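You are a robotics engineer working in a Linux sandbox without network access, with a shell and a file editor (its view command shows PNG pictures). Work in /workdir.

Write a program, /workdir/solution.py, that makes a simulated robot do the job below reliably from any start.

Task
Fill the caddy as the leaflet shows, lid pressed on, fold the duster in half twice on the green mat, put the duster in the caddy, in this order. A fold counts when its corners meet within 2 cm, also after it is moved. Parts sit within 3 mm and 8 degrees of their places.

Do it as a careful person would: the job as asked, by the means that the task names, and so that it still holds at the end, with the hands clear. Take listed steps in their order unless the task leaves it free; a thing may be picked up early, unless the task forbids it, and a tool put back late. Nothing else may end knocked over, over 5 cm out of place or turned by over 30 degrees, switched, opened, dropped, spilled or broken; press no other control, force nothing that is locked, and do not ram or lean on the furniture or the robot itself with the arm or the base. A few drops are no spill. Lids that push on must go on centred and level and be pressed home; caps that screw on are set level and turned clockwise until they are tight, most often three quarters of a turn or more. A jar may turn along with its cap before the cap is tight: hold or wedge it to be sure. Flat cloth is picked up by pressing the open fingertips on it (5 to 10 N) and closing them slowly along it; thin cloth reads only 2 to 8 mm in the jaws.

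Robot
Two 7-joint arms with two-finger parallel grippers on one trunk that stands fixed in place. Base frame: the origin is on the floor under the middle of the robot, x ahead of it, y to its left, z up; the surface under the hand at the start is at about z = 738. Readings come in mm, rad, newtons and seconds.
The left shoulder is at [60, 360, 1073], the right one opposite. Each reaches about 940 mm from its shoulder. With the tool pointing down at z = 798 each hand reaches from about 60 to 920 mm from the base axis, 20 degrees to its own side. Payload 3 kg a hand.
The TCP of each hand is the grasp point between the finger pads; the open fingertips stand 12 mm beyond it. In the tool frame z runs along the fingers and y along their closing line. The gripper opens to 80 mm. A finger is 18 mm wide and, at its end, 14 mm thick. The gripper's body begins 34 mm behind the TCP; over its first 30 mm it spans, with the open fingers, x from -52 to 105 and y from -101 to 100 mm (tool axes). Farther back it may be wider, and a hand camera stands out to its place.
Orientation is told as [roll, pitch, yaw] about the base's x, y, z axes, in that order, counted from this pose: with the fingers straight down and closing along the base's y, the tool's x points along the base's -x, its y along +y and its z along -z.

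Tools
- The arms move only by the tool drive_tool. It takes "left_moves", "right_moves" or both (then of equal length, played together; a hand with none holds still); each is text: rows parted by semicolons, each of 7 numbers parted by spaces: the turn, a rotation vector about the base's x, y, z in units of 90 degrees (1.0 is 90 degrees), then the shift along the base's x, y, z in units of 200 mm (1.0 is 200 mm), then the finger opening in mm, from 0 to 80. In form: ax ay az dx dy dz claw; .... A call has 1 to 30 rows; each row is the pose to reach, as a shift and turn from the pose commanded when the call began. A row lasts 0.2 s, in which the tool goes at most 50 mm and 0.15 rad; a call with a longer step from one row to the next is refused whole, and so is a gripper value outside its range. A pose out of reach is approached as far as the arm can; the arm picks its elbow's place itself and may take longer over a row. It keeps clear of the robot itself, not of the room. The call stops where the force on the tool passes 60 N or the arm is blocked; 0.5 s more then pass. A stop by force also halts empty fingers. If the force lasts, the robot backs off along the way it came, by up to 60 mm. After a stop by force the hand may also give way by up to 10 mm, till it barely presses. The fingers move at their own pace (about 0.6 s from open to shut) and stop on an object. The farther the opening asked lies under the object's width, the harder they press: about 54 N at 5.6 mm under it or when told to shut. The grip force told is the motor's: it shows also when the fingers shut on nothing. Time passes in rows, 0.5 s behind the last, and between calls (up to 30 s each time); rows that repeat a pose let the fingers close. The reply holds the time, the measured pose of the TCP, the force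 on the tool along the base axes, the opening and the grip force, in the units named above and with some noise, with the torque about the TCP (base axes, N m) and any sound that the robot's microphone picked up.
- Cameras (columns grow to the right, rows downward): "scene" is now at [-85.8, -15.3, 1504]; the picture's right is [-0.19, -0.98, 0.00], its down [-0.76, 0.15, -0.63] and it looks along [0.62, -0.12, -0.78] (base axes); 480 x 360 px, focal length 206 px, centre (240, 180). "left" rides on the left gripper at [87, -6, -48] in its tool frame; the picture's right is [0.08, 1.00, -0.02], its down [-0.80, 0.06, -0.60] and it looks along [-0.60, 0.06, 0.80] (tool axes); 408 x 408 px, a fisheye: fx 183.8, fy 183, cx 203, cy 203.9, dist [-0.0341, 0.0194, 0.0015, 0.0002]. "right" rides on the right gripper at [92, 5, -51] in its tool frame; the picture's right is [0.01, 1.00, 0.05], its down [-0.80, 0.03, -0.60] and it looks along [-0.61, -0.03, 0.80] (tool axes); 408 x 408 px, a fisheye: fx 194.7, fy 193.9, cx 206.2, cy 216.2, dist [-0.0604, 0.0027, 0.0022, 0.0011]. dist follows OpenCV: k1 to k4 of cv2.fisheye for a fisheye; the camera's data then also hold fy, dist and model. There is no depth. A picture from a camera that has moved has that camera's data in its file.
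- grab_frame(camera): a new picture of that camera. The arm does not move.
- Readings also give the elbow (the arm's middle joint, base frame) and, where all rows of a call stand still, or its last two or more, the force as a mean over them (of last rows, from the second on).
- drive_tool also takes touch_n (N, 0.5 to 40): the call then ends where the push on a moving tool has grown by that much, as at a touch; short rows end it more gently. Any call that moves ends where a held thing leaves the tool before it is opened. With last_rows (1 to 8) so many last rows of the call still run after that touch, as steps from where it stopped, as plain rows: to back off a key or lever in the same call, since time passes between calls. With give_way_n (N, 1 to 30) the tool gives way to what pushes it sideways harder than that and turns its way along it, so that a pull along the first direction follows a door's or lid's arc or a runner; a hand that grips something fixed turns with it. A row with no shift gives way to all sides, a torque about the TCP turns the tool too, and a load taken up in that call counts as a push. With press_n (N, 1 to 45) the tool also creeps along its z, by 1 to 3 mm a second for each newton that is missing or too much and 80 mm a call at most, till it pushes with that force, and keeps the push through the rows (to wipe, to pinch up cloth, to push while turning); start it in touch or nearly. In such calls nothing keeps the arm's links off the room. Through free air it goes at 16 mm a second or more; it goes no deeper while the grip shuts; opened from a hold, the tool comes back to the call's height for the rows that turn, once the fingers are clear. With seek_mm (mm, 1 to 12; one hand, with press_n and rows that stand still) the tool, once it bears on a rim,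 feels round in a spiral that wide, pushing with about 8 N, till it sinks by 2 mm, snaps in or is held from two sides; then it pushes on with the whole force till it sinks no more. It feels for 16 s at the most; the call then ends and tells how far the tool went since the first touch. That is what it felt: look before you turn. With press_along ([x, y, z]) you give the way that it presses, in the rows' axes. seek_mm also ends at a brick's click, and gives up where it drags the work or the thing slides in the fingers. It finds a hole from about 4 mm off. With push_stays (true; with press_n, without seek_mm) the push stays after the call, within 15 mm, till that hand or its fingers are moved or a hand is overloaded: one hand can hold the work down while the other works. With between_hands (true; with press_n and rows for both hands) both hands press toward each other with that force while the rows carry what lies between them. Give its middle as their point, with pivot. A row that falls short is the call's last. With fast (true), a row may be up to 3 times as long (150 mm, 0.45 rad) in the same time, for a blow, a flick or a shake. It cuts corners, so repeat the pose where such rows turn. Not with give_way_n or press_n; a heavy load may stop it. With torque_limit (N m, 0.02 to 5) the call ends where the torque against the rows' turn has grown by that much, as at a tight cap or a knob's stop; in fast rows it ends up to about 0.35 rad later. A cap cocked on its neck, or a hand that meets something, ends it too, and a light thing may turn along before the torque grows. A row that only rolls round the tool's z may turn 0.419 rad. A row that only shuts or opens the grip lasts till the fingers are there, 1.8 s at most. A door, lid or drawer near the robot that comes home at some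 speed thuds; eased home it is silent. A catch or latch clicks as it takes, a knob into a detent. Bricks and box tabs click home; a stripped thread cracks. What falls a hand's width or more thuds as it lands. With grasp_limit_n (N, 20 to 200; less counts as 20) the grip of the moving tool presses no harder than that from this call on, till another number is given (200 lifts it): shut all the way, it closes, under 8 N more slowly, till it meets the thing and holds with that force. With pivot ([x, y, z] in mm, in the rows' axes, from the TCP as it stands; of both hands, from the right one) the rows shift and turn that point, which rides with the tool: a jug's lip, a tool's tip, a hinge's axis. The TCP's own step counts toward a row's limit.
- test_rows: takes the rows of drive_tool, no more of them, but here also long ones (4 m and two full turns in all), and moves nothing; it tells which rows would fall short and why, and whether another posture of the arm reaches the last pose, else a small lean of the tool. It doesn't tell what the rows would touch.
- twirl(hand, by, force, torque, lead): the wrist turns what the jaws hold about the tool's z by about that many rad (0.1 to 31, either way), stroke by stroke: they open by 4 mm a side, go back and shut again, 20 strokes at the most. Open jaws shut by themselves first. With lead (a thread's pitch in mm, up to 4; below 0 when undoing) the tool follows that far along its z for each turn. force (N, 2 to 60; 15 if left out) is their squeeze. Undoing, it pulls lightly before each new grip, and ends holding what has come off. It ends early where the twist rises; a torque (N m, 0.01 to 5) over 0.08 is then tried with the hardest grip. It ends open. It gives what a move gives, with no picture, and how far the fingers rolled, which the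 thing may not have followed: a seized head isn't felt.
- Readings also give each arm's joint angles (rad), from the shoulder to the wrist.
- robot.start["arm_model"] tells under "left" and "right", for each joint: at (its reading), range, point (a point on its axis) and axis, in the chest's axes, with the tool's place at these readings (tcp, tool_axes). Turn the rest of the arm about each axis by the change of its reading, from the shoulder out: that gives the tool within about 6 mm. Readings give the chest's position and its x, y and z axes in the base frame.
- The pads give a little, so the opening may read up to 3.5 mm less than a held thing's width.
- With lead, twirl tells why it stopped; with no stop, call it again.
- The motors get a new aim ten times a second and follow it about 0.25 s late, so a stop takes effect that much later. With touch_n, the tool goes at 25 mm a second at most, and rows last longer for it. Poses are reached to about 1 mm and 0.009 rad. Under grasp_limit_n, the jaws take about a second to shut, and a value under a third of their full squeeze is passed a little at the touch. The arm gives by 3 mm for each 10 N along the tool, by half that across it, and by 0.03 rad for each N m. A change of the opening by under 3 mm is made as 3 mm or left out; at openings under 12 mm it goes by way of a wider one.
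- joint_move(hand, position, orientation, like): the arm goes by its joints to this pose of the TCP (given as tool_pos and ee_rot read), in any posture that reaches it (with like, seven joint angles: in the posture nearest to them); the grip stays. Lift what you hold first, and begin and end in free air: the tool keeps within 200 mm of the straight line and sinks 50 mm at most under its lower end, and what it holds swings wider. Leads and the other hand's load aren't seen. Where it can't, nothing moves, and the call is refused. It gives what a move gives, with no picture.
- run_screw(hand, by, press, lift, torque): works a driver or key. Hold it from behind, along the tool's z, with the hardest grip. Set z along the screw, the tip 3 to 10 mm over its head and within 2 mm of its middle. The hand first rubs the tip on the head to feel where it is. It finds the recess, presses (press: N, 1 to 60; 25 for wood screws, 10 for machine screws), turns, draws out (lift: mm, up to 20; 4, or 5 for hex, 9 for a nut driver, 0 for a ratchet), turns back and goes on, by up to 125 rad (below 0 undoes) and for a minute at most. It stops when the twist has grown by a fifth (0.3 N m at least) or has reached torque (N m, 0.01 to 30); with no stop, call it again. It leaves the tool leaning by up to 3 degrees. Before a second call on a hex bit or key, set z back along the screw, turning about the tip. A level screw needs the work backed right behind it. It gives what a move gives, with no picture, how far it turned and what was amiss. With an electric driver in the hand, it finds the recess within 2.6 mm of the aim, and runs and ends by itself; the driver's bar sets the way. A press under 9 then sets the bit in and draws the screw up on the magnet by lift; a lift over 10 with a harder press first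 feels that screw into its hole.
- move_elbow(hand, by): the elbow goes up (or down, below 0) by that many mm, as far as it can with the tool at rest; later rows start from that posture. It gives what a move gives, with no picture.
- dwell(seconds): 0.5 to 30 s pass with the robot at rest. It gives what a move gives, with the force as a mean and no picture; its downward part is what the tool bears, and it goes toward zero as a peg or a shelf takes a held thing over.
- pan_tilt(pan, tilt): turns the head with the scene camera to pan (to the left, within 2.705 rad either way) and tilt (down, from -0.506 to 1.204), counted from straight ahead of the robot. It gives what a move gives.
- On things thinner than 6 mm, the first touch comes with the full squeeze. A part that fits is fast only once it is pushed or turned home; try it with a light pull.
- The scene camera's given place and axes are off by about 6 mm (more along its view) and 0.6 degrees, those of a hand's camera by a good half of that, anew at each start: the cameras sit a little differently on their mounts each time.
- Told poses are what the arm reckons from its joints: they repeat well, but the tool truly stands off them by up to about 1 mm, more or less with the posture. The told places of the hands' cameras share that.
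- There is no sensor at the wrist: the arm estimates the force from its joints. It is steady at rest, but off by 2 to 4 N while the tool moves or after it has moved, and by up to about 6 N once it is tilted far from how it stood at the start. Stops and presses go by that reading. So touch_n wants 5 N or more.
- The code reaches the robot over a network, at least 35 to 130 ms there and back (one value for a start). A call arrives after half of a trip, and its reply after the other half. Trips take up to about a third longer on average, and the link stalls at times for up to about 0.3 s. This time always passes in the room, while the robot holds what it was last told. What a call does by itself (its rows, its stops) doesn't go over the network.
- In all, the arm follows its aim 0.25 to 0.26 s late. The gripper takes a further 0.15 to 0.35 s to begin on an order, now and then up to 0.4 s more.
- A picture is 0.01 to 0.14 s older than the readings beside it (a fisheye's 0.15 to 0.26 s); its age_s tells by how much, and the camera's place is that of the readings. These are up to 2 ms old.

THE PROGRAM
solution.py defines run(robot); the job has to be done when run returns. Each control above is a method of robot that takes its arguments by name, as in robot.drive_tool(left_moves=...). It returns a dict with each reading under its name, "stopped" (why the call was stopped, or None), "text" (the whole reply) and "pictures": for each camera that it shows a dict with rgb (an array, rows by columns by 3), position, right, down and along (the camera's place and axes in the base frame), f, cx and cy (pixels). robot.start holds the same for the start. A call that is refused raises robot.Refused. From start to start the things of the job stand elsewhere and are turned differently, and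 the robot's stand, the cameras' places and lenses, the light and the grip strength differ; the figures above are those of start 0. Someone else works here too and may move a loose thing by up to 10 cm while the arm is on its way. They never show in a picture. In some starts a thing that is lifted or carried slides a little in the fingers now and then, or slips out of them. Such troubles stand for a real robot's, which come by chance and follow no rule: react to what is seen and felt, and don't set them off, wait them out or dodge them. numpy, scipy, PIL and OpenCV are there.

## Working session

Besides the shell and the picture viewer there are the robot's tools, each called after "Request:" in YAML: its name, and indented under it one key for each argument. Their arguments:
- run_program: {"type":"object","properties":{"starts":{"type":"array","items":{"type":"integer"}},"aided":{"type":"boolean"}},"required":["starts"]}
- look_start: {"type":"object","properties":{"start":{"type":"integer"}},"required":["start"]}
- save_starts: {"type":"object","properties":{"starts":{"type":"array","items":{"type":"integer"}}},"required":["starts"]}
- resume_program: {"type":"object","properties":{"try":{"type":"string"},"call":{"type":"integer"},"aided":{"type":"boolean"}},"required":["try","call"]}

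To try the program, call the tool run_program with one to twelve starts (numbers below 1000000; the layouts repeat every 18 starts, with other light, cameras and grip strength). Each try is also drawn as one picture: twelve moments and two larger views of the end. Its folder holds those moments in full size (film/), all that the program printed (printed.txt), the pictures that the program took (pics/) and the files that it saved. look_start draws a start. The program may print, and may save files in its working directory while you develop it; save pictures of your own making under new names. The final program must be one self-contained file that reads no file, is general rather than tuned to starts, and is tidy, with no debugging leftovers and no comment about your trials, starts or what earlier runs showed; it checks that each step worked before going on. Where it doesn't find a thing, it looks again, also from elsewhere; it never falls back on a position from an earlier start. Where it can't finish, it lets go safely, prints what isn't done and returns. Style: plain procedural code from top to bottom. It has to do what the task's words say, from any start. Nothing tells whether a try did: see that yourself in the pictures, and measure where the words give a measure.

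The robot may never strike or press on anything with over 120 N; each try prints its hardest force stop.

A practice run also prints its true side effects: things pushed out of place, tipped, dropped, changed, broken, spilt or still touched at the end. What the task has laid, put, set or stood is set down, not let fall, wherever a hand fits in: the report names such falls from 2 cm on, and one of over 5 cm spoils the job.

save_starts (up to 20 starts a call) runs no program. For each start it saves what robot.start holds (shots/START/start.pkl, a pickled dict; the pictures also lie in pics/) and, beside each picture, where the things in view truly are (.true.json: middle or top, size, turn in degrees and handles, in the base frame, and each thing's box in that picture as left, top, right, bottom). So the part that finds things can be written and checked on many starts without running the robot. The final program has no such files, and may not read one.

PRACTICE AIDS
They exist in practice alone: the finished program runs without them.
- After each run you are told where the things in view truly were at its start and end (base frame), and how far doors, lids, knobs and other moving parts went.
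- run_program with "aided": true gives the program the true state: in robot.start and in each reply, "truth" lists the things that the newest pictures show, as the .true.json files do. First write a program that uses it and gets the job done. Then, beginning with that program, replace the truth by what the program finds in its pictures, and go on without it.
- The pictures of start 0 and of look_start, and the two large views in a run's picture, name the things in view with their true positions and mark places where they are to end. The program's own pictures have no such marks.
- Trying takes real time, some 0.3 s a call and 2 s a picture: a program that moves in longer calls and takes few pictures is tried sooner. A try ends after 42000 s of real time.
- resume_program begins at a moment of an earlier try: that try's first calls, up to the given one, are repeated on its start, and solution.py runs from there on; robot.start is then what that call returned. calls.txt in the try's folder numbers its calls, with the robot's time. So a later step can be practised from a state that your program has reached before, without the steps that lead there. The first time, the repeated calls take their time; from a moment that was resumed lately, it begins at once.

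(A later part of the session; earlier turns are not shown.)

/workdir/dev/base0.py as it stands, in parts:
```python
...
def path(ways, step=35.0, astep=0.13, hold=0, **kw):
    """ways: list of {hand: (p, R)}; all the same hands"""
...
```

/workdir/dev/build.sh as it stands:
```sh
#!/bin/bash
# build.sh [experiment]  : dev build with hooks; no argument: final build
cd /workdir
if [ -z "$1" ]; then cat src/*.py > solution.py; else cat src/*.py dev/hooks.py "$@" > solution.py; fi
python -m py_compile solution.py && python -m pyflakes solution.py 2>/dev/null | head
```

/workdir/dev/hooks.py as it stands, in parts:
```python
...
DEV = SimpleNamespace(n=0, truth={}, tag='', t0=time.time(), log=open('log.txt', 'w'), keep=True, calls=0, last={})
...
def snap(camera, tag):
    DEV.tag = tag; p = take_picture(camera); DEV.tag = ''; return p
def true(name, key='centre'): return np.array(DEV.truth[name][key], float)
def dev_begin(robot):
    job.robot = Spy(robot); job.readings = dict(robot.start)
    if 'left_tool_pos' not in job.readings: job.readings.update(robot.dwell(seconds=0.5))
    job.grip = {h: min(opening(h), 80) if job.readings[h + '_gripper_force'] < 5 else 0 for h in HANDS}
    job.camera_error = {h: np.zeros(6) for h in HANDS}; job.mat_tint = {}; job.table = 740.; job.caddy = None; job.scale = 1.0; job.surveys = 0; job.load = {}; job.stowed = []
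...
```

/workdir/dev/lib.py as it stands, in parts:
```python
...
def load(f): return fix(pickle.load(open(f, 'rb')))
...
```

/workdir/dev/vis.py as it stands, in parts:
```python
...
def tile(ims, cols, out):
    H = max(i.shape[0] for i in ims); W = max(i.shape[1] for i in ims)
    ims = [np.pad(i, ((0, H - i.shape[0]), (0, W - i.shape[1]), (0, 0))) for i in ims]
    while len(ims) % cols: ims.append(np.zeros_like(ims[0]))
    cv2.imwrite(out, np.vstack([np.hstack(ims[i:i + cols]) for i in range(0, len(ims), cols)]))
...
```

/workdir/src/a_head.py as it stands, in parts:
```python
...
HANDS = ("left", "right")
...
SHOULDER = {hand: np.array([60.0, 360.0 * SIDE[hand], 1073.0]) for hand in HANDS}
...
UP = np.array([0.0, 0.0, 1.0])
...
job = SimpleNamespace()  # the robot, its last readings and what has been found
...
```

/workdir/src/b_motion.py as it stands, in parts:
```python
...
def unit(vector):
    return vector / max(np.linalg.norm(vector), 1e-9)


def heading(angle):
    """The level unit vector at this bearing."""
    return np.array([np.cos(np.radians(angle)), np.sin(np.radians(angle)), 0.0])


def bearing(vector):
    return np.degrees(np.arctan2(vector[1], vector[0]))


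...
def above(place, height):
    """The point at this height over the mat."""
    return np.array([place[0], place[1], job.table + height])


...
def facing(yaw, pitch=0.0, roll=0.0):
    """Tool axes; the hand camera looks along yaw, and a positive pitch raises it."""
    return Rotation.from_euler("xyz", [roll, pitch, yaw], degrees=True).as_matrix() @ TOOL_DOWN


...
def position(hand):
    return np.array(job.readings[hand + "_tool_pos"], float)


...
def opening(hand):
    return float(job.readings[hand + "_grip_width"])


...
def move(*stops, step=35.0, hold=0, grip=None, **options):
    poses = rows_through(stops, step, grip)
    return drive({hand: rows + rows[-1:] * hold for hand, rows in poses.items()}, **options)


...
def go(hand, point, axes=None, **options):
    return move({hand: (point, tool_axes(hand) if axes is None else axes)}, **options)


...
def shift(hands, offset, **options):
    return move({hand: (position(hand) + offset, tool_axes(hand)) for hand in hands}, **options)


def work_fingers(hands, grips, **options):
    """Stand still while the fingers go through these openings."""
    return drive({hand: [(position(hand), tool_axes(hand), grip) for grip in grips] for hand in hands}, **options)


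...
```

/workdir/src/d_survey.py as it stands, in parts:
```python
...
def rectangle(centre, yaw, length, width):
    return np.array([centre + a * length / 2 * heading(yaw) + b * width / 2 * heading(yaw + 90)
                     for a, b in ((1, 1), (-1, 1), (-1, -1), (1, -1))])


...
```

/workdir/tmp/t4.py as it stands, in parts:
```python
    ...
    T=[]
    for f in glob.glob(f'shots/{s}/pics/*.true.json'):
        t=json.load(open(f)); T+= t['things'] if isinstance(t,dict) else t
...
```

```bash
cd /workdir && ls runs/029_start1 runs/030_start0 runs/026_start0 | head -70; python dev/vis.py top /tmp/a.png 4 130 0.7 $(for s in 0 1 2 3 4 5 6 7 8 9 10 11; do ls runs/029_start$s/snap_001*; done)
```

```text
runs/026_start0:
calls.txt
film
film.png
pics
printed.txt
snap_001_left_.pkl
snap_002_left_.pkl
snap_003_right_.pkl
snap_004_left_.pkl
snap_005_right_.pkl
snap_006_left_.pkl
snap_007_right_.pkl
snap_008_left_.pkl
snap_009_right_.pkl
snap_010_left_.pkl
snap_011_scene_.pkl
solution.py

runs/029_start1:
calls.txt
film
film.png
pics
printed.txt
snap_001_left_heap.pkl
snap_002_left_heap2.pkl
snap_003_right_hang.pkl
snap_004_scene_hang.pkl
solution.py

runs/030_start0:
calls.txt
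film
film.png
pics
printed.txt
snap_001_left_.pkl
snap_002_left_.pkl
snap_003_right_.pkl
snap_004_left_.pkl
snap_005_right_.pkl
snap_006_left_.pkl
snap_007_right_.pkl
snap_008_left_.pkl
snap_009_right_.pkl
snap_010_left_.pkl
snap_011_right_.pkl
snap_012_left_.pkl
snap_013_right_.pkl
solution.pyls: cannot access 'runs/029_start0/snap_001*': No such file or directory
```

View /tmp/a.png

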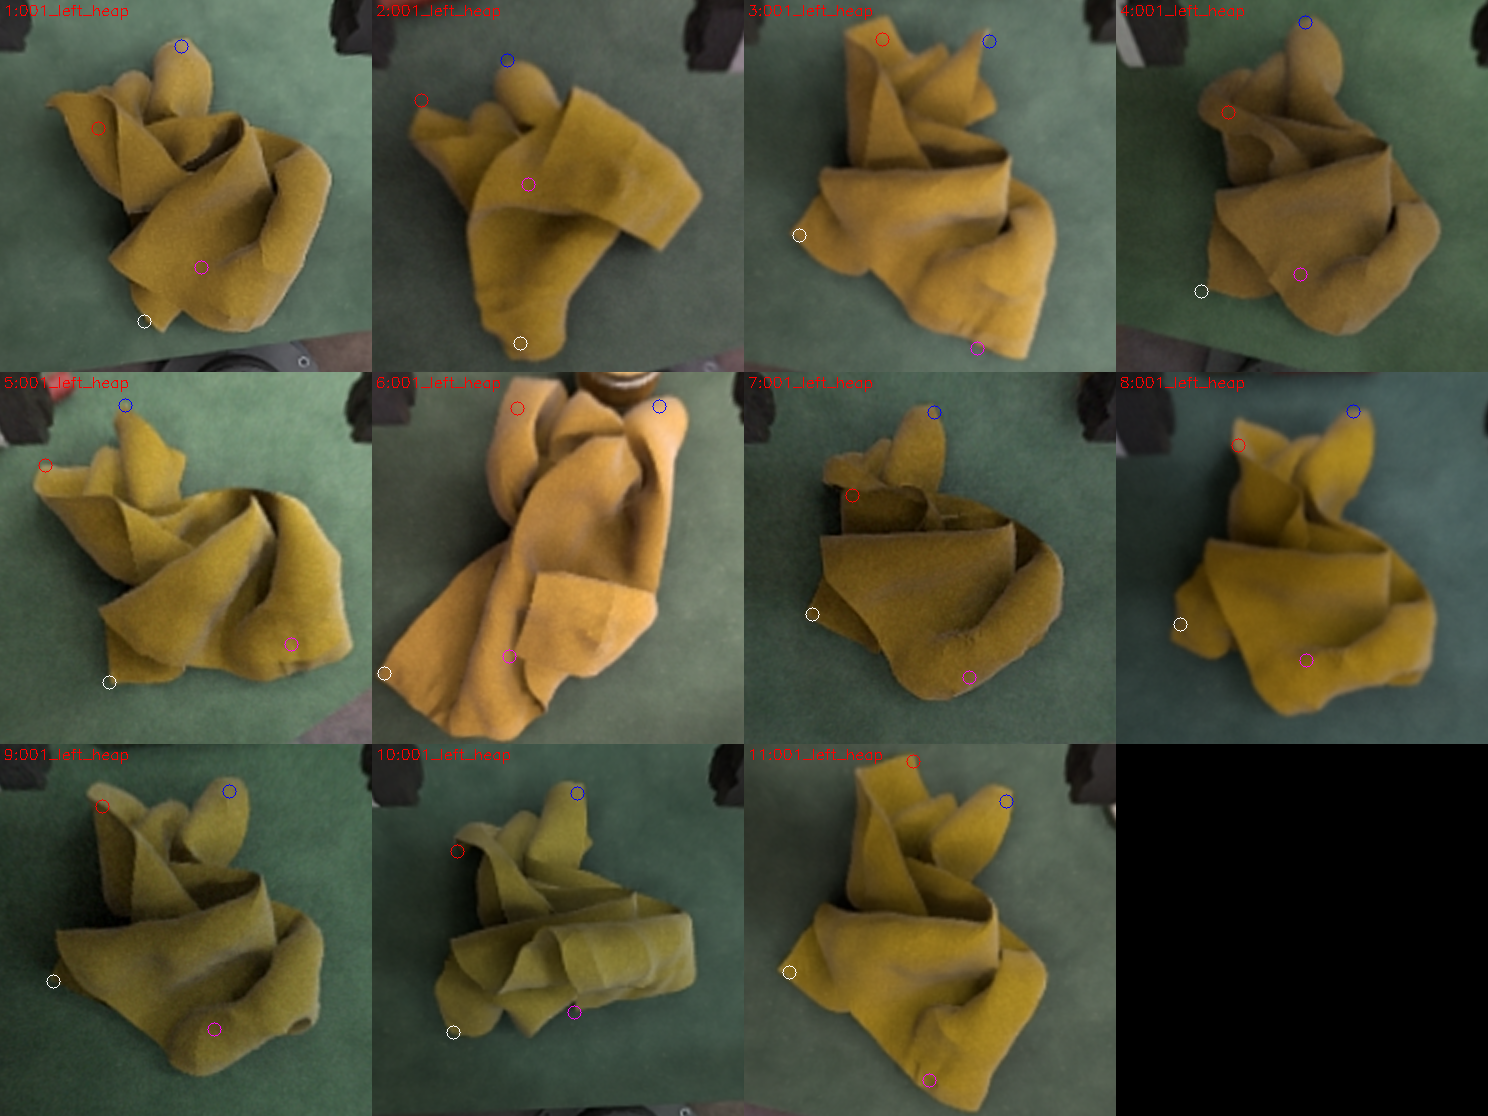

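```bash
cd /workdir; python dev/vis.py raw /tmp/a.png 4 204 1.05 runs/030_start0/snap_00[2-9]*.pkl runs/030_start0/snap_01*.pkl; sed -n '/^def run/,$p' runs/030_start0/solution.py; cat runs/030_start0/printed.txt | cut -c1-220; tail -3 runs/030_start0/calls.txt
```

```text
def run(robot):
    begin(robot)
    snap('left'); c, _ = cloth(); pc()
    m = unit((c[2] - c[1]) * V(1, 1, 0)); v = V(-m[1], m[0], 0); yaw = np.degrees(np.arctan2(v[1], v[0]))
    op = 42; lean = 7
    b = (c[1] + c[2]) / 2 + 20 * v; a = b + 108 * v
    RL, RR = E(0, -lean, yaw - 180), E(0, -lean, yaw)
    def rel(tag):
        snap('left'); snap('right'); c, t = cloth(); d = c - pos('right')
        print(tag, 'm', (d @ m).round(), 'v', (d @ v).round(), 'z', c[:, 2] - 738, t['lies_open'], width('left'), width('right'), force('left') @ v - force('right') @ v)
    move({'left': (a + V(0, 60, 100), RL, op), 'right': (b + V(0, -80, 130), RR, op)})
    pinchr({'left': (a, RL), 'right': (b, RR)}, 738, op); rel('pinched')
    a, b = pos('left'), pos('right')
    def W(s, z, roll=0):
        T = Rot.from_rotvec(v * np.radians(roll)).as_matrix()
        return {'left': (a + s * m + V(0, 0, z), T @ RL), 'right': (b + s * m + V(0, 0, z), T @ RR)}
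    path([W(0, 50)], step=15, hold=2); rel('up50')
    path([W(0, 150), W(60, 150)], step=15, hold=4); rel('hang')
    path([W(40, 125), W(0, 90, -5)], step=15, hold=2); rel('half')
    path([W(-60, 35, -15), W(-100, 10, -20)], step=15, hold=2); rel('laid')
    move({'left': (None, None, 25), 'right': (None, None, 25)}, hold=1)
    both(V(0, 0, 60)); rel('released')
 corners [[448, -103, 738], [446, -107, 742], [722, -6, 741], [666, 21, 738]] open 0.5 top 748.0 {'centre': [560.0, 6.0, 740.0]} wall=0 t 163.2
pinch took 3.2 left [541.8  62.6 752.8] w 2.1 53.8 [-0.3 -0.1 10.6]
pinch took 3.2 right [578.7 -35.6 753.4] w 2.5 54.4 [-2.6  0.5  9.9]
pinched m [-126. -127.  129.   88.] v [-20. -24. -22.  23.] z [0. 3. 3. 0.] 0.44 2.1 2.5 -1.3538635035300894
  short left 5
  short right 6
up50 m [-113. -113.  116.   74.] v [-20. -24. -23.  23.] z [0. 5. 3. 0.] 0.4 2.0 2.3 -2.428039698715938
hang m [-11. -22.  44. -11.] v [-20. -21. -21.  -8.] z [24. 28. 31. 37.] 0.09 2.0 2.3 -1.965296706808192
half m [32. 17. 65. 17.] v [-16. -23. -30.  11.] z [0. 0. 3. 5.] 0.16 2.0 2.3 -1.7614856390488245
laid m [112. 101. 134.  91.] v [-18. -25. -26.  17.] z [0. 0. 3. 4.] 0.25 2.0 2.3 -0.8727468928260063
released m [112. 101. 135.  91.] v [-17. -24. -25.  18.] z [0. 0. 3. 4.] 0.26 25.0 25.4 -1.7226968882565574
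154 185.1 s drive_tool
155 185.2 s grab_frame
156 185.2 s grab_frame
```

View /tmp/a.png

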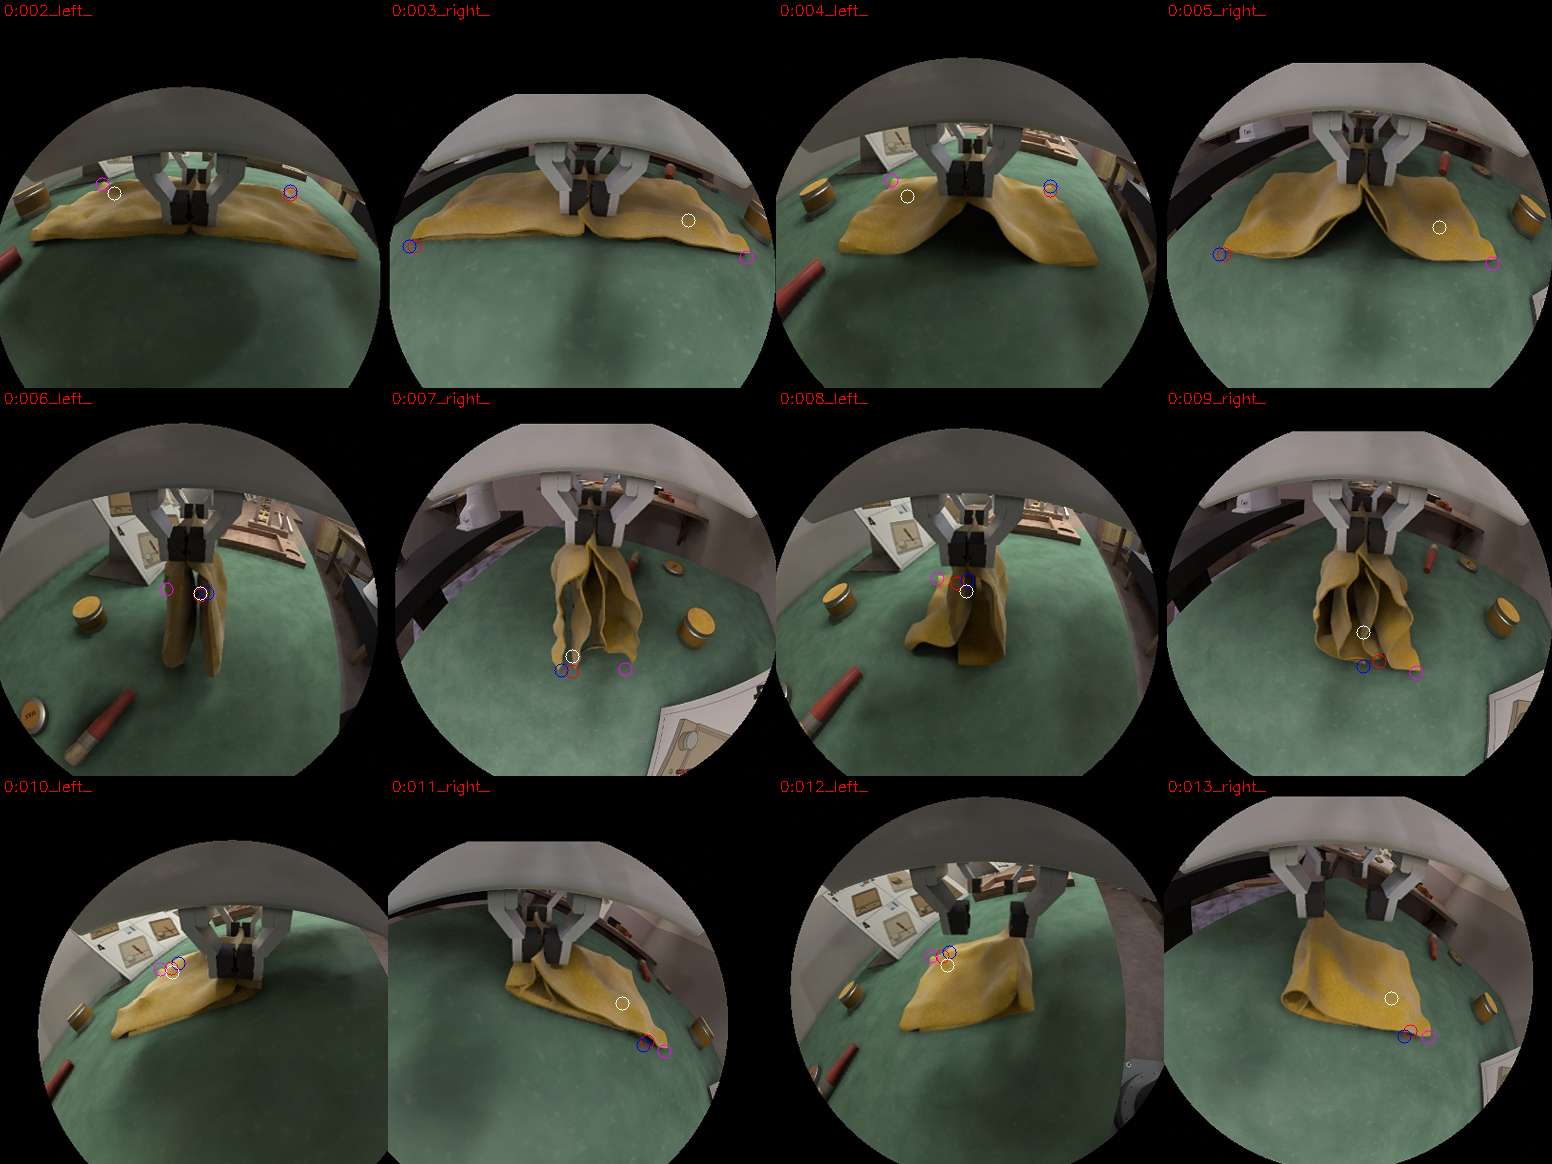

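```bash
cd /workdir && cat >> dev/hooks.py <<'EOF'
import os
def variant():
    q = open('/workdir/dev/queue.txt').read().split('\n')
    n = max(int(d[:3]) for d in os.listdir('/workdir/runs') if d[:3].isdigit())
    try: n = int(os.path.basename(os.getcwd())[:3])
    except Exception: pass
    return q[1 + n - int(q[0])].split()
def corners(): return true('duster', 'own_corners') - job.table * UP
def gaps():
    c = corners(); return np.array([np.linalg.norm(c[i] - c[j]) for i, j in ((0, 1), (2, 3), (1, 2), (3, 0), (0, 2), (1, 3))]).round().astype(int)
EOF
cat > dev/x_try.py <<'EOF'
def run(robot):
    dev_begin(robot); job.table = 738.; job.mat_tint = {h: np.zeros(2) for h in HANDS}
    V = variant(); print(os.getcwd(), V)
    a, b = position('left'), position('right'); v = heading(bearing(a - b)); m = heading(bearing(v) - 90)
    def rel(tag):
        snap('left', tag); snap('right', tag); d = corners() - position('right')
        print(tag, 'm', (d @ m).round(), 'v', (d @ v).round(), 'z', corners()[:, 2], DEV.truth['duster']['lies_open'], opening('right'), gaps())
    mid = (a + b) / 2 - 8 * m
    dm, dv, yaw, op, press, H = map(float, V)
    p = mid + dm * m + dv * v
    move({'left': (above(mid + 230 * v + 60 * m, 170), facing(bearing(-v), -25))})
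    go('right', above(p, 70), facing(bearing(v) + yaw), grip=op, hold=2); rel('before')
    go('right', above(p, 21), step=20)
    work_fingers(['right'], [op] * 4 + [0] * 2, press_n=press, grasp_limit_n=45); rel('pinched')
    out = unit(p - mid - 68 * m)
    go('right', above(p - out * H * 0.5, H + 20), step=20, hold=3); rel('hang')
    go('right', above(p + out * H * 0.3, 24), step=20, hold=1); rel('laid')
    work_fingers(['right'], [op * 0.7] * 2); shift(['right'], 70 * UP); rel('released')
EOF
dev/build.sh dev/x_try.py; printf '42\n15 0 0 66 6 140\n28 0 90 60 10 130\n30 40 45 50 10 180\n68 0 0 80 10 100\n' > dev/queue.txt
```

```text
(no output)
```

Request:
resume_program:
  try: "030_start0"
  call: 156
  aided: true

```text
start 0: the program ran to its end; ended at 203 s after 18 calls; force stops 0; side effects: none; picture: runs/042_start0/film.png
truly, at the start (base frame, mm): wax tin middle [774.0, 75.0, 757.0], turned 113.0 degrees; wax brush middle [653.0, 185.0, 747.0], turned 169.0 degrees; tin lid middle [744.0, 258.0, 743.0], turned 63.0 degrees; duster middle [500.0, 203.0, 754.0], its own corners [[593.0, 241.0, 739.0], [589.0, 159.0, 752.0], [394.0, 193.0, 738.0], [473.0, 301.0, 738.0]], 27% lying open; green mat top [699.0, -129.0, 738.0], turned -92.0 degrees; caddy top [583.0, -429.0, 743.0], turned -85.0 degrees; caddy middle [548.0, -432.0, 752.0], turned -85.0 degrees; waxing caddy leaflet middle [848.0, -241.0, 865.0], turned -85.0 degrees
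truly, at the end (base frame, mm): wax tin middle [774.0, 75.0, 757.0], turned 113.0 degrees; wax brush middle [649.0, 199.0, 747.0], turned 13.0 degrees; tin lid middle [744.0, 258.0, 743.0], turned 63.0 degrees; duster middle [479.0, -25.0, 747.0], its own corners [[524.0, -96.0, 739.0], [548.0, -45.0, 738.0], [573.0, -67.0, 742.0], [522.0, -48.0, 741.0]], 23% lying open; green mat top [699.0, -129.0, 738.0], turned -92.0 degrees; caddy top [583.0, -429.0, 743.0], turned -85.0 degrees; caddy middle [548.0, -432.0, 752.0], turned -85.0 degrees
/workdir/runs/042_start0 ['15', '0', '0', '66', '6', '140']
before m [106.  95. 129.  85.] v [-72. -78. -79. -36.] z [0. 0. 3. 4.] 0.26 66.0 [13 61 34 41 24 43]
pinched m [ 88.  79. 104.  67.] v [-71. -76. -74. -34.] z [1. 0. 3. 4.] 0.21 3.2 [10 54 25 42 16 44]
hang m [  9. -20.  27.  -9.] v [-85. -48. -78. -52.] z [70. 16. 44. 54.] 0.09 3.2 [71 46 63 41 33 40]
laid m [ 50.  90. 106.  63.] v [-89. -49. -75. -44.] z [ 1.  0. 10.  3.] 0.21 3.2 [57 53 32 47 59 28]
released m [ 62. 103. 118.  77.] v [-91. -51. -81. -45.] z [1. 0. 4. 3.] 0.23 46.1 [56 54 34 48 57 26]
```

Request:
resume_program:
  try: "030_start0"
  call: 156
  aided: true

```text
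start 0: the program ran to its end; ended at 205 s after 18 calls; force stops 0; side effects: none; picture: runs/043_start0/film.png
truly, at the start (base frame, mm): wax tin middle [774.0, 75.0, 757.0], turned 113.0 degrees; wax brush middle [653.0, 185.0, 747.0], turned 169.0 degrees; tin lid middle [744.0, 258.0, 743.0], turned 63.0 degrees; duster middle [500.0, 203.0, 754.0], its own corners [[593.0, 241.0, 739.0], [589.0, 159.0, 752.0], [394.0, 193.0, 738.0], [473.0, 301.0, 738.0]], 27% lying open; green mat top [699.0, -129.0, 738.0], turned -92.0 degrees; caddy top [583.0, -429.0, 743.0], turned -85.0 degrees; caddy middle [548.0, -432.0, 752.0], turned -85.0 degrees; waxing caddy leaflet middle [848.0, -241.0, 865.0], turned -85.0 degrees
truly, at the end (base frame, mm): wax tin middle [774.0, 75.0, 757.0], turned 113.0 degrees; wax brush middle [649.0, 199.0, 747.0], turned 13.0 degrees; tin lid middle [744.0, 258.0, 743.0], turned 63.0 degrees; duster middle [472.0, -14.0, 750.0], its own corners [[517.0, -36.0, 738.0], [506.0, -57.0, 738.0], [530.0, -57.0, 738.0], [536.0, 18.0, 740.0]], 21% lying open; green mat top [699.0, -129.0, 738.0], turned -92.0 degrees; caddy top [583.0, -429.0, 743.0], turned -85.0 degrees; caddy middle [548.0, -432.0, 752.0], turned -85.0 degrees; waxing caddy leaflet middle [848.0, -241.0, 865.0], turned -85.0 degrees
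/workdir/runs/043_start0 ['28', '0', '90', '60', '10', '130']
before m [ 93.  82. 116.  72.] v [-72. -78. -79. -36.] z [0. 0. 3. 4.] 0.26 60.3 [13 61 34 41 24 43]
pinched m [ 89.  76. 101.  71.] v [-72. -77. -80. -34.] z [1. 0. 3. 4.] 0.23 2.9 [13 55 25 43 14 44]
hang m [-28. -49.  10.  54.] v [-35. -59. -42. -19.] z [ 0.  0. 38. 36.] 0.16 2.9 [ 32  50  73  91  54 117]
laid m [ 63.  44.  72. 101.] v [-32. -48. -54.  12.] z [0. 0. 0. 1.] 0.2 2.9 [24 72 28 59 23 82]
released m [62. 44. 67. 99.] v [-31. -47. -55.  13.] z [0. 0. 0. 2.] 0.21 41.9 [24 75 24 57 25 81]
```

Request:
resume_program:
  try: "030_start0"
  call: 156
  aided: true

```text
start 0: the program ran to its end; ended at 204 s after 18 calls; force stops 0; side effects: none; picture: runs/044_start0/film.png
truly, at the start (base frame, mm): wax tin middle [774.0, 75.0, 757.0], turned 113.0 degrees; wax brush middle [653.0, 185.0, 747.0], turned 169.0 degrees; tin lid middle [744.0, 258.0, 743.0], turned 63.0 degrees; duster middle [500.0, 203.0, 754.0], its own corners [[593.0, 241.0, 739.0], [589.0, 159.0, 752.0], [394.0, 193.0, 738.0], [473.0, 301.0, 738.0]], 27% lying open; green mat top [699.0, -129.0, 738.0], turned -92.0 degrees; caddy top [583.0, -429.0, 743.0], turned -85.0 degrees; caddy middle [548.0, -432.0, 752.0], turned -85.0 degrees; waxing caddy leaflet middle [848.0, -241.0, 865.0], turned -85.0 degrees
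truly, at the end (base frame, mm): wax tin middle [774.0, 75.0, 757.0], turned 113.0 degrees; wax brush middle [649.0, 199.0, 747.0], turned 13.0 degrees; tin lid middle [744.0, 258.0, 743.0], turned 63.0 degrees; duster middle [459.0, 9.0, 750.0], its own corners [[534.0, -18.0, 738.0], [468.0, -38.0, 738.0], [536.0, -27.0, 746.0], [504.0, 8.0, 740.0]], 21% lying open; green mat top [699.0, -129.0, 738.0], turned -92.0 degrees; caddy top [583.0, -429.0, 743.0], turned -85.0 degrees
/workdir/runs/044_start0 ['30', '40', '45', '50', '10', '180']
before m [ 91.  80. 114.  70.] v [-112. -118. -119.  -76.] z [0. 0. 3. 4.] 0.26 50.3 [13 61 34 41 24 43]
pinched m [ 87.  75. 110.  69.] v [-111. -115. -117.  -72.] z [0. 0. 0. 5.] 0.22 2.3 [13 61 35 44 23 45]
hang m [-11. -44.  41.   4.] v [ -0.  -6. -49.  -2.] z [ 0.  0. 66. 36.] 0.15 2.3 [ 34  67 116  39  97  61]
laid m [80. 11. 76. 62.] v [-100.  -92. -110.  -64.] z [ 0.  0. 11.  5.] 0.2 2.3 [69 48 68 40 16 58]
released m [80. 11. 79. 61.] v [ -99.  -95. -109.  -65.] z [0. 0. 8. 2.] 0.21 35.4 [69 48 69 40 12 58]
```

Request:
resume_program:
  try: "030_start0"
  call: 156
  aided: true

```text
start 0: the program ran to its end; ended at 202 s after 18 calls; force stops 0; side effects: none; picture: runs/045_start0/film.png
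truly, at the start (base frame, mm): wax tin middle [774.0, 75.0, 757.0], turned 113.0 degrees; wax brush middle [653.0, 185.0, 747.0], turned 169.0 degrees; tin lid middle [744.0, 258.0, 743.0], turned 63.0 degrees; duster middle [500.0, 203.0, 754.0], its own corners [[593.0, 241.0, 739.0], [589.0, 159.0, 752.0], [394.0, 193.0, 738.0], [473.0, 301.0, 738.0]], 27% lying open; green mat top [699.0, -129.0, 738.0], turned -92.0 degrees; caddy top [583.0, -429.0, 743.0], turned -85.0 degrees; caddy middle [548.0, -432.0, 752.0], turned -85.0 degrees; waxing caddy leaflet middle [848.0, -241.0, 865.0], turned -85.0 degrees
truly, at the end (base frame, mm): wax tin middle [774.0, 75.0, 757.0], turned 113.0 degrees; wax brush middle [649.0, 199.0, 747.0], turned 13.0 degrees; tin lid middle [744.0, 258.0, 743.0], turned 63.0 degrees; duster middle [517.0, -11.0, 751.0], its own corners [[580.0, -28.0, 739.0], [556.0, -66.0, 738.0], [609.0, -28.0, 740.0], [547.0, -28.0, 753.0]], 19% lying open; green mat top [699.0, -129.0, 738.0], turned -92.0 degrees; caddy top [583.0, -429.0, 743.0], turned -85.0 degrees; waxing caddy leaflet middle [848.0, -241.0, 865.0], turned -85.0 degrees; caddy middle [548.0, -432.0, 752.0], turned -85.0 degrees
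/workdir/runs/045_start0 ['68', '0', '0', '80', '10', '100']
before m [53. 42. 76. 32.] v [-72. -78. -79. -36.] z [0. 0. 3. 4.] 0.26 79.6 [13 61 34 41 24 43]
pinched m [43. 36. 65. 10.] v [-51. -64. -53. -33.] z [0. 0. 1. 4.] 0.15 5.5 [15 59 32 38 23 41]
hang m [27.  8. 40.  9.] v [-49. -62. -56. -29.] z [68. 72. 55. 96.] 0.1 5.3 [23 58 36 39 19 41]
laid m [39.  4. 66.  7.] v [-43. -70. -49. -35.] z [ 3.  0.  1. 17.] 0.14 5.3 [45 62 65 36 27 39]
released m [44.  8. 71. 13.] v [-46. -73. -56. -35.] z [ 1.  0.  2. 15.] 0.19 55.8 [45 63 65 36 29 42]
```

```bash
cd /workdir; python dev/vis.py raw /tmp/a.png 6 125 0.95 $(for r in 042 043 044 045; do ls runs/${r}_start0/snap_00[4-9]*; done)
```

```text
(no output)
```

View /tmp/a.png

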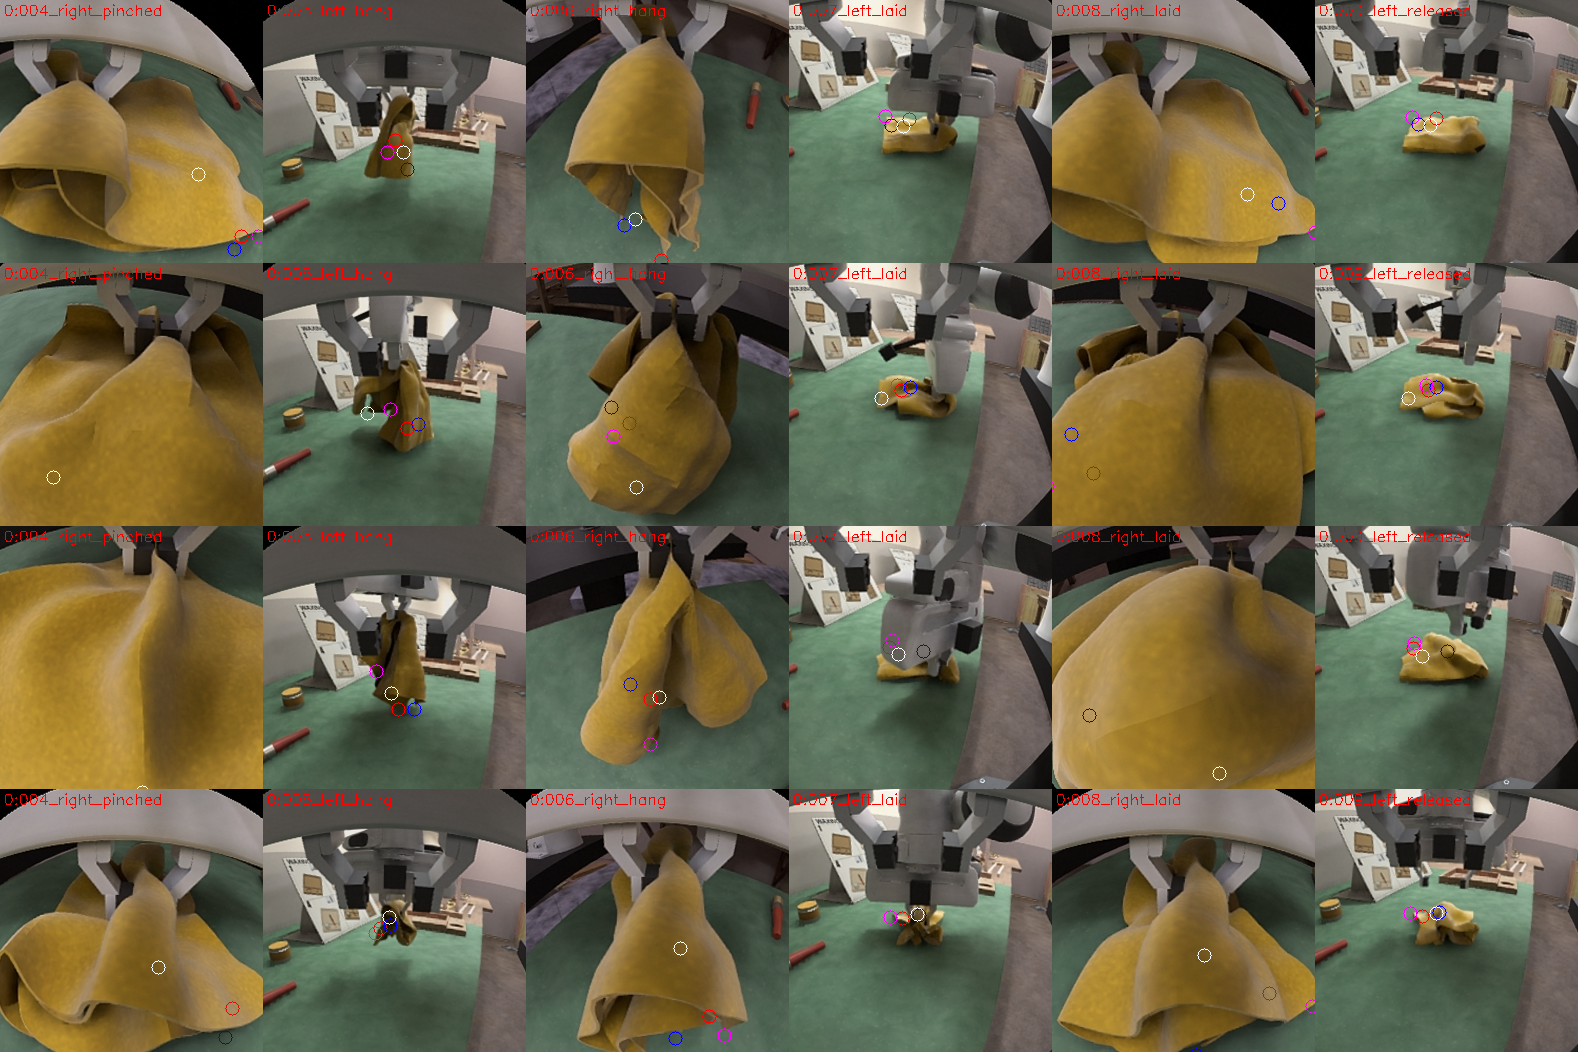

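```bash
cd /workdir; ls shots shots/3 shots/3/pics; python - <<'EOF'
import json,glob
t=json.load(open(glob.glob('shots/3/pics/*scene*.true.json')[0]))
for x in (t['things'] if isinstance(t,dict) else t): print({k:v for k,v in x.items() if k!='box'})
EOF
ls -d runs/03[6-9]* | tr '\n' ' '; cat dev/maps.py
```

```text
shots:
0
1
10
11
12
13
14
15
16
17
2
3
4
5
6
7
8
9

shots/3:
pics
start.pkl

shots/3/pics:
000_left.json
000_left.png
000_left.true.json
000_right.json
000_right.png
000_right.true.json
000_scene.json
000_scene.png
000_scene.true.json
{'name': 'wax tin', 'centre': [849.0, 59.0, 763.0], 'size': [58.0, 58.0, 43.0], 'yaw': 62.0, 'tilt': 0, 'foot_top_z': [742.0, 785.0]}
{'name': 'wax brush', 'centre': [763.0, 132.0, 752.0], 'size': [24.0, 24.0, 131.0], 'yaw': 160.0, 'tilt': 88, 'foot_top_z': [734.0, 769.0]}
{'name': 'tin lid', 'centre': [697.0, -116.0, 748.0], 'size': [60.0, 60.0, 12.0], 'yaw': 44.0, 'tilt': 0, 'foot_top_z': [742.0, 754.0]}
{'name': 'duster', 'centre': [610.0, 118.0, 758.0], 'corners': [[712.0, 151.0, 743.0], [575.0, 209.0, 743.0], [494.0, 57.0, 743.0], [697.0, 80.0, 765.0]], 'top_z': 797.0, 'own_corners': [[712.0, 151.0, 743.0], [697.0, 80.0, 765.0], [496.0, 85.0, 743.0], [575.0, 209.0, 743.0]], 'lies_open': 0.26}
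{'name': 'green mat', 'top': [758.0, -185.0, 742.0], 'size': [930.0, 690.0], 'yaw': -101.0}
{'name': 'caddy', 'top': [640.0, -460.0, 748.0], 'size': [210.0, 210.0], 'yaw': -103.0}
{'name': 'caddy', 'centre': [603.0, -451.0, 758.0], 'size': [232.0, 309.0, 32.0], 'yaw': -103.0, 'tilt': 0, 'foot_top_z': [742.0, 774.0]}
{'name': 'waxing caddy leaflet', 'centre': [939.0, -279.0, 884.0], 'size': [450.0, 206.0, 284.0], 'yaw': -98.0, 'tilt': 0, 'foot_top_z': [742.0, 1026.0]}
{'name': 'ladder rung', 'centre': [561.0, -687.0, 847.0], 'size': [23.0, 15.0, 199.0], 'yaw': -72.0, 'tilt': 0, 'foot_top_z': [748.0, 946.0]}
{'name': 'ladder rung', 'centre': [448.0, -668.0, 839.0], 'size': [23.0, 15.0, 199.0], 'yaw': -101.0, 'tilt': 0, 'foot_top_z': [740.0, 938.0]}
{'name': 'ladder rung', 'centre': [504.0, -706.0, 847.0], 'size': [23.0, 15.0, 199.0], 'yaw': -72.0, 'tilt': 0, 'foot_top_z': [748.0, 946.0]}
runs/036_start1 runs/036_start16 runs/036_start3 runs/036_start4 runs/036_start5 runs/036_start6 runs/037_start1 runs/037_start16 runs/037_start3 runs/037_start4 runs/037_start5 runs/037_start6 runs/038_start16 runs/039_start0 runs/039_start10 runs/039_start11 runs/039_start13 runs/039_start15 runs/039_start17 runs/039_start2 runs/039_start4 runs/039_start5 runs/039_start7 runs/039_start8 runs/039_start9 exec(open('/workdir/dev/lib.py').read())
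ims=[]
for d in sys.argv[1:]:
    reset(); fs=sorted(glob.glob(d+'/snap*survey.pkl'))[:4]; T=alltruth([load(f) for f in fs])
    pics=[retake(f) for f in fs]; job.table=T['green mat_top']['top'][2]; job.caddy=None; job.dbg=[]; map_work_place(pics)
    print(d[14:], [round(apart(job.guesses[k][0],T[n]['centre'])) for k,n in (('tin','wax tin'),('lid','tin lid'),('brush','wax brush'))], job.dbg, round(apart(caddy_place('tray'),T['caddy_top']['top'])), job.caddy.yaw-90-T['caddy_top']['yaw'])
    ims.append(draw_map(pics))
vis.tile(ims,min(4,(len(ims)+1)//2),'tmp/a.png')
```

```bash
cd /workdir; cat > dev/plans.py <<'EOF'
exec(open('/workdir/dev/lib.py').read())
ims=[]; L={}
for s in range(18):
    T={}
    for f in glob.glob(f'shots/{s}/pics/*.true.json'):
        t=json.load(open(f))
        for x in (t['things'] if isinstance(t,dict) else t): T[x['name']+('_top' if 'top' in x else '')]=x
    L[s]=T
    im=np.full((230,260,3),255,np.uint8); px=lambda q:(int(130-q[1]/5),int(225-q[0]/5))
    for k,t in T.items():
        c=np.array(t.get('top',t.get('centre')))
        if 'size' in t and k not in('wax tin','tin lid','wax brush'): cv2.polylines(im,[np.array([px(q) for q in rectangle(c,t['yaw'],*t['size'][:2])])],True,(0,140,0) if 'mat' in k else (0,0,200))
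    cv2.circle(im,px(T['duster']['centre']),18,(0,200,255))
    for h in HANDS: cv2.circle(im,px(SHOULDER[h]),158,(200,200,200)); cv2.circle(im,px(SHOULDER[h]),3,(0,0,0))
    m=T['green mat_top']; n=heading(m['yaw']+90); d=np.array(m['top'])@n-345
    cv2.putText(im,f'{s} d={d:.0f} yaw={m["yaw"]+90:.0f}',(3,15),0,0.45,(0,0,0)); ims.append(im)
vis.tile(ims,6,'/tmp/a.png'); pickle.dump(L,open('dev/layouts.pkl','wb'))
EOF
python dev/plans.py
```

```text
(no output)
```

View /tmp/a.png

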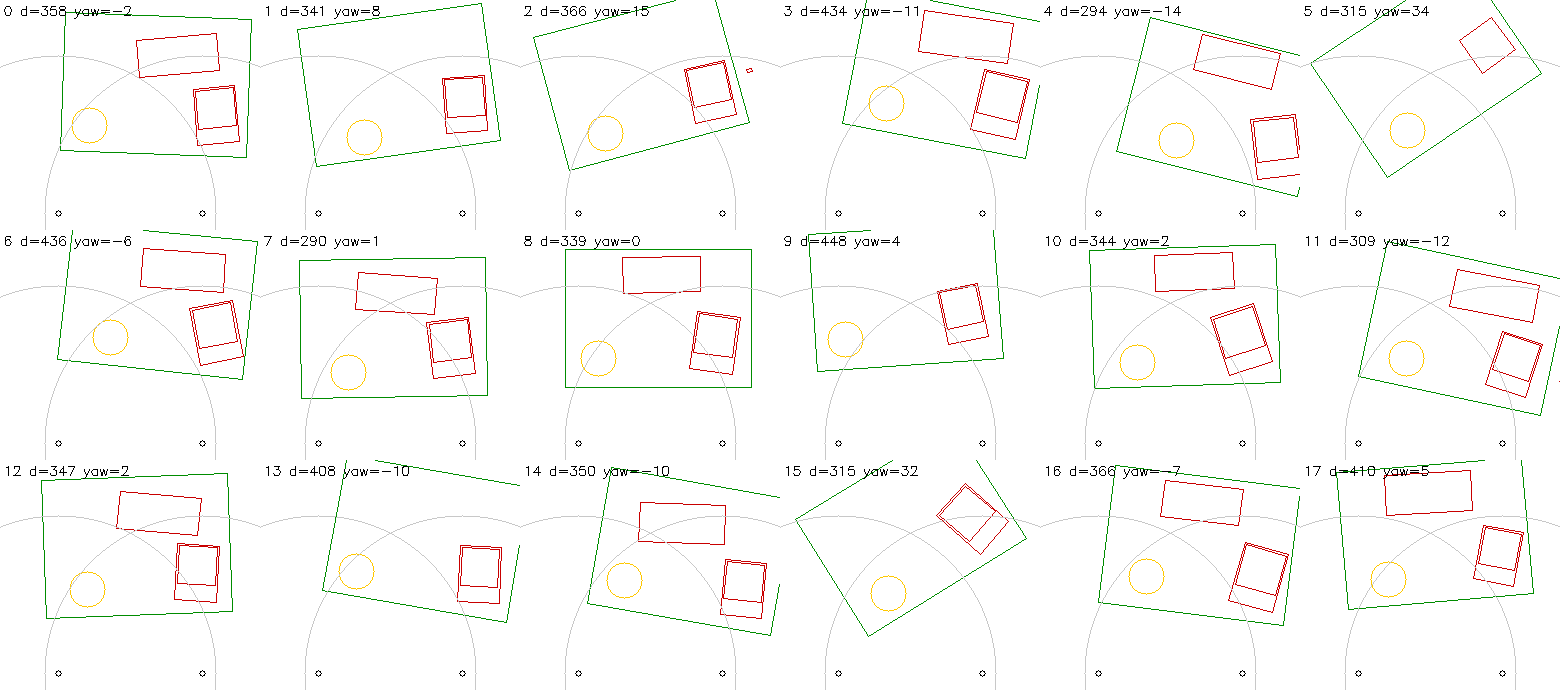

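```bash
cd /workdir; grep -c "left the tool" runs/03[6-9]*/log.txt | tr '\n' ' '; echo; grep -l "left the tool" runs/0[0-3]*/printed.txt; grep -H SETBACK runs/039*/log.txt | grep -v "lid was not found" | cut -c10-120; cat runs/029_start4/printed.txt | cut -c1-200
```

```text
runs/036_start1/log.txt:0 runs/036_start16/log.txt:0 runs/036_start3/log.txt:0 runs/036_start4/log.txt:0 runs/036_start5/log.txt:0 runs/036_start6/log.txt:0 runs/037_start1/log.txt:0 runs/037_start16/log.txt:0 runs/037_start3/log.txt:2 runs/037_start4/log.txt:0 runs/037_start5/log.txt:4 runs/037_start6/log.txt:6 runs/038_start16/log.txt:0 runs/039_start0/log.txt:0 runs/039_start10/log.txt:0 runs/039_start11/log.txt:0 runs/039_start13/log.txt:0 runs/039_start15/log.txt:0 runs/039_start17/log.txt:2 runs/039_start2/log.txt:0 runs/039_start4/log.txt:0 runs/039_start5/log.txt:0 runs/039_start7/log.txt:0 runs/039_start8/log.txt:0 runs/039_start9/log.txt:0 
runs/010_start0/printed.txt
runs/014_start0/printed.txt
runs/015_start0/printed.txt
runs/017_start0/printed.txt
start0/log.txt:[76 102] SETBACK seat_tin the fingers do not hold the part
start15/log.txt:[136 188] SETBACK close_tin the right hand did not arrive
start15/log.txt:[162 218] SETBACK close_tin the tin is not where it was put
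start17/log.txt:[78 102] SETBACK seat_tin stopped in row 9 (right hand): the held thing left the tool; the comm
start17/log.txt:[135 169] SETBACK close_tin the fingers do not hold the part
start8/log.txt:[67 81] SETBACK seat_tin the tin was not found
start9/log.txt:[72 93] SETBACK seat_tin the tin was not found
start9/log.txt:[155 211] SETBACK close_tin the right hand did not arrive
start9/log.txt:[189 255] SETBACK close_tin the tin is not where it was put
w 4.0 20.0
[[50.0, 84.0, -25.0], [24.0, -13.0, -219.0], [-72.0, 20.0, -104.0], [-64.0, 49.0, -55.0]] wall 35 09:03:58
```

```bash
cd /workdir; for r in 010 014 015 017; do grep -B3 "left the tool" runs/${r}_start0/printed.txt | cut -c1-200 | head -8; echo; done; grep -A1 "left the tool" runs/037_start[56]/log.txt | cut -c1-170 | head -12
```

```text
above t=50.0 wall=14 left [559.7, 32.2, 758.6] [0.002, 0.0, -1.225] F [-0.6, -1.6, -1.8] w 29.8 0.0 q [0.276, 0.7, 0.288, 1.984, -0.386, 0.508, -0.386]
pinched t=58.9 wall=38 left [560.9, 31.9, 751.6] [0.009, 0.004, -1.227] F [0.0, -1.0, 7.1] w 1.6 21.9 q [0.29, 0.717, 0.272, 1.972, -0.4, 0.501, -0.375]
above t=65.3 wall=57 right [625.1, -91.8, 757.5] [0.003, -0.002, 1.923] F [-1.8, -0.4, -1.5] w 30.2 0.1 q [0.234, 0.747, 0.208, 1.871, -0.265, 0.555, -1.311]
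  stopped: stopped in row 8 (right hand): the held thing left the tool; the commanded pose is now the measured one

pinch took 8.6 left [661.7  97.4 751.5] w 2.6 8.8 [ 0.3 -0.8  8.1]
pinch took 8.6 right [ 659.  -166.   751.7] w 0.1 2.4 [-1.5  3.8  7.3]
 corners [[471, -173, 748], [679, -177, 742], [673, 109, 744], [443, 66, 754]] open 0.79 top 758.0 {'centre': [539.0, -37.0, 741.0]} wall=38 t 116.6
  stopped: stopped in row 3 (right hand): the held thing left the tool; the commanded pose is now the measured one
--
chest position: [-0.4, -0.0, 1073.1]
chest axes: [[1.0, 0.0, 0.0002], [0.0, 1.0, -0.0001], [-0.0002, 0.0001, 1.0]]
head pan, tilt: [-0.194, 0.892]

(30, 'fast', 6) took 6.6 z 751.4 w 2.3 gf 9.1 fz 6.1 -> w 2.3 9.6
(30, 'fast', 10) took 6.6 z 751.3 w 2.5 gf 5.7 fz 10.0 -> w 2.3 5.6
  stopped: stopped in row 1 (left hand): the held thing left the tool; the commanded pose is now the measured one
(30, 'limit', 6) took 2.7 z 751.4 w 0.0 gf 41.7 fz 6.0 -> w 0.0 41.4
(30, 'limit', 10) took 3.0 z 751.4 w 1.2 gf 53.7 fz 8.7 -> w 1.2 54.1
(30, 'move', 6) took 9.5 z 751.5 w 2.3 gf 17.0 fz 6.2 -> w 2.1 16.3
  stopped: stopped in row 9 (left hand): the held thing left the tool; the commanded pose is now the measured one

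(32, 42, 7) tilt -0.002 0.002 tq 0.06 z 751.5 f 7.6 | z 751.5 w 2.2 gf 48.5 fz 6.7 -> w 2.1 47.6 [ 672. -185.  744.] [ 15.8 -14.9   8.7]
(32, 42, 14) tilt -0.002 0.002 tq 0.08 z 751.6 f 14.2 | z 751.5 w 2.0 gf 54.0 fz 13.9 -> w 2.0 54.0 [ 675. -185.  748.] [ 10.1 -22.2   4.2]
(20, 36, 14) tilt -0.002 0.002 tq 0.15 z 751.6 f 12.7 | z 751.6 w 0.0 gf 7.5 fz 14.0 -> w 0.0 7.1 [ 680. -187.  744.] [ 22.5 -17.4 -21.3]
  stopped: stopped in row 1 (right hand): the held thing left the tool; the commanded pose is now the measured one

runs/037_start5/log.txt:[64 83] STOP travel<travel_to_best<set_down stopped in row 4 (left hand): the held thing left the tool; the commanded pose is now the measured one
runs/037_start5/log.txt:[64 85] SETBACK seat_tin the left hand did not arrive: stopped in row 4 (left hand): the held thing left the tool; the commanded pose is now the m
runs/037_start5/log.txt-[82 109] grasp left 55.66 53.70 [0.1,-0.4,-0.3]
--
runs/037_start5/log.txt:[97 130] STOP travel<travel_to_best<look_at stopped in row 6 (right hand): the held thing left the tool; the commanded pose is now the measured on
runs/037_start5/log.txt:[97 132] SETBACK seat_tin the right hand did not arrive: stopped in row 6 (right hand): the held thing left the tool; the commanded pose is now th
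runs/037_start5/log.txt-[120 169] SETBACK seat_tin the tin was not found
--
runs/037_start6/log.txt:[95 125] STOP travel<travel_to_best<look_at stopped in row 7 (right hand): the held thing left the tool; the commanded pose is now the measured on
runs/037_start6/log.txt:[95 127] SETBACK seat_tin the right hand did not arrive: stopped in row 7 (right hand): the held thing left the tool; the commanded pose is now th
runs/037_start6/log.txt-[113 149] grasp right 54.52 51.50 [0.3,0.2,-0.5]
--
```

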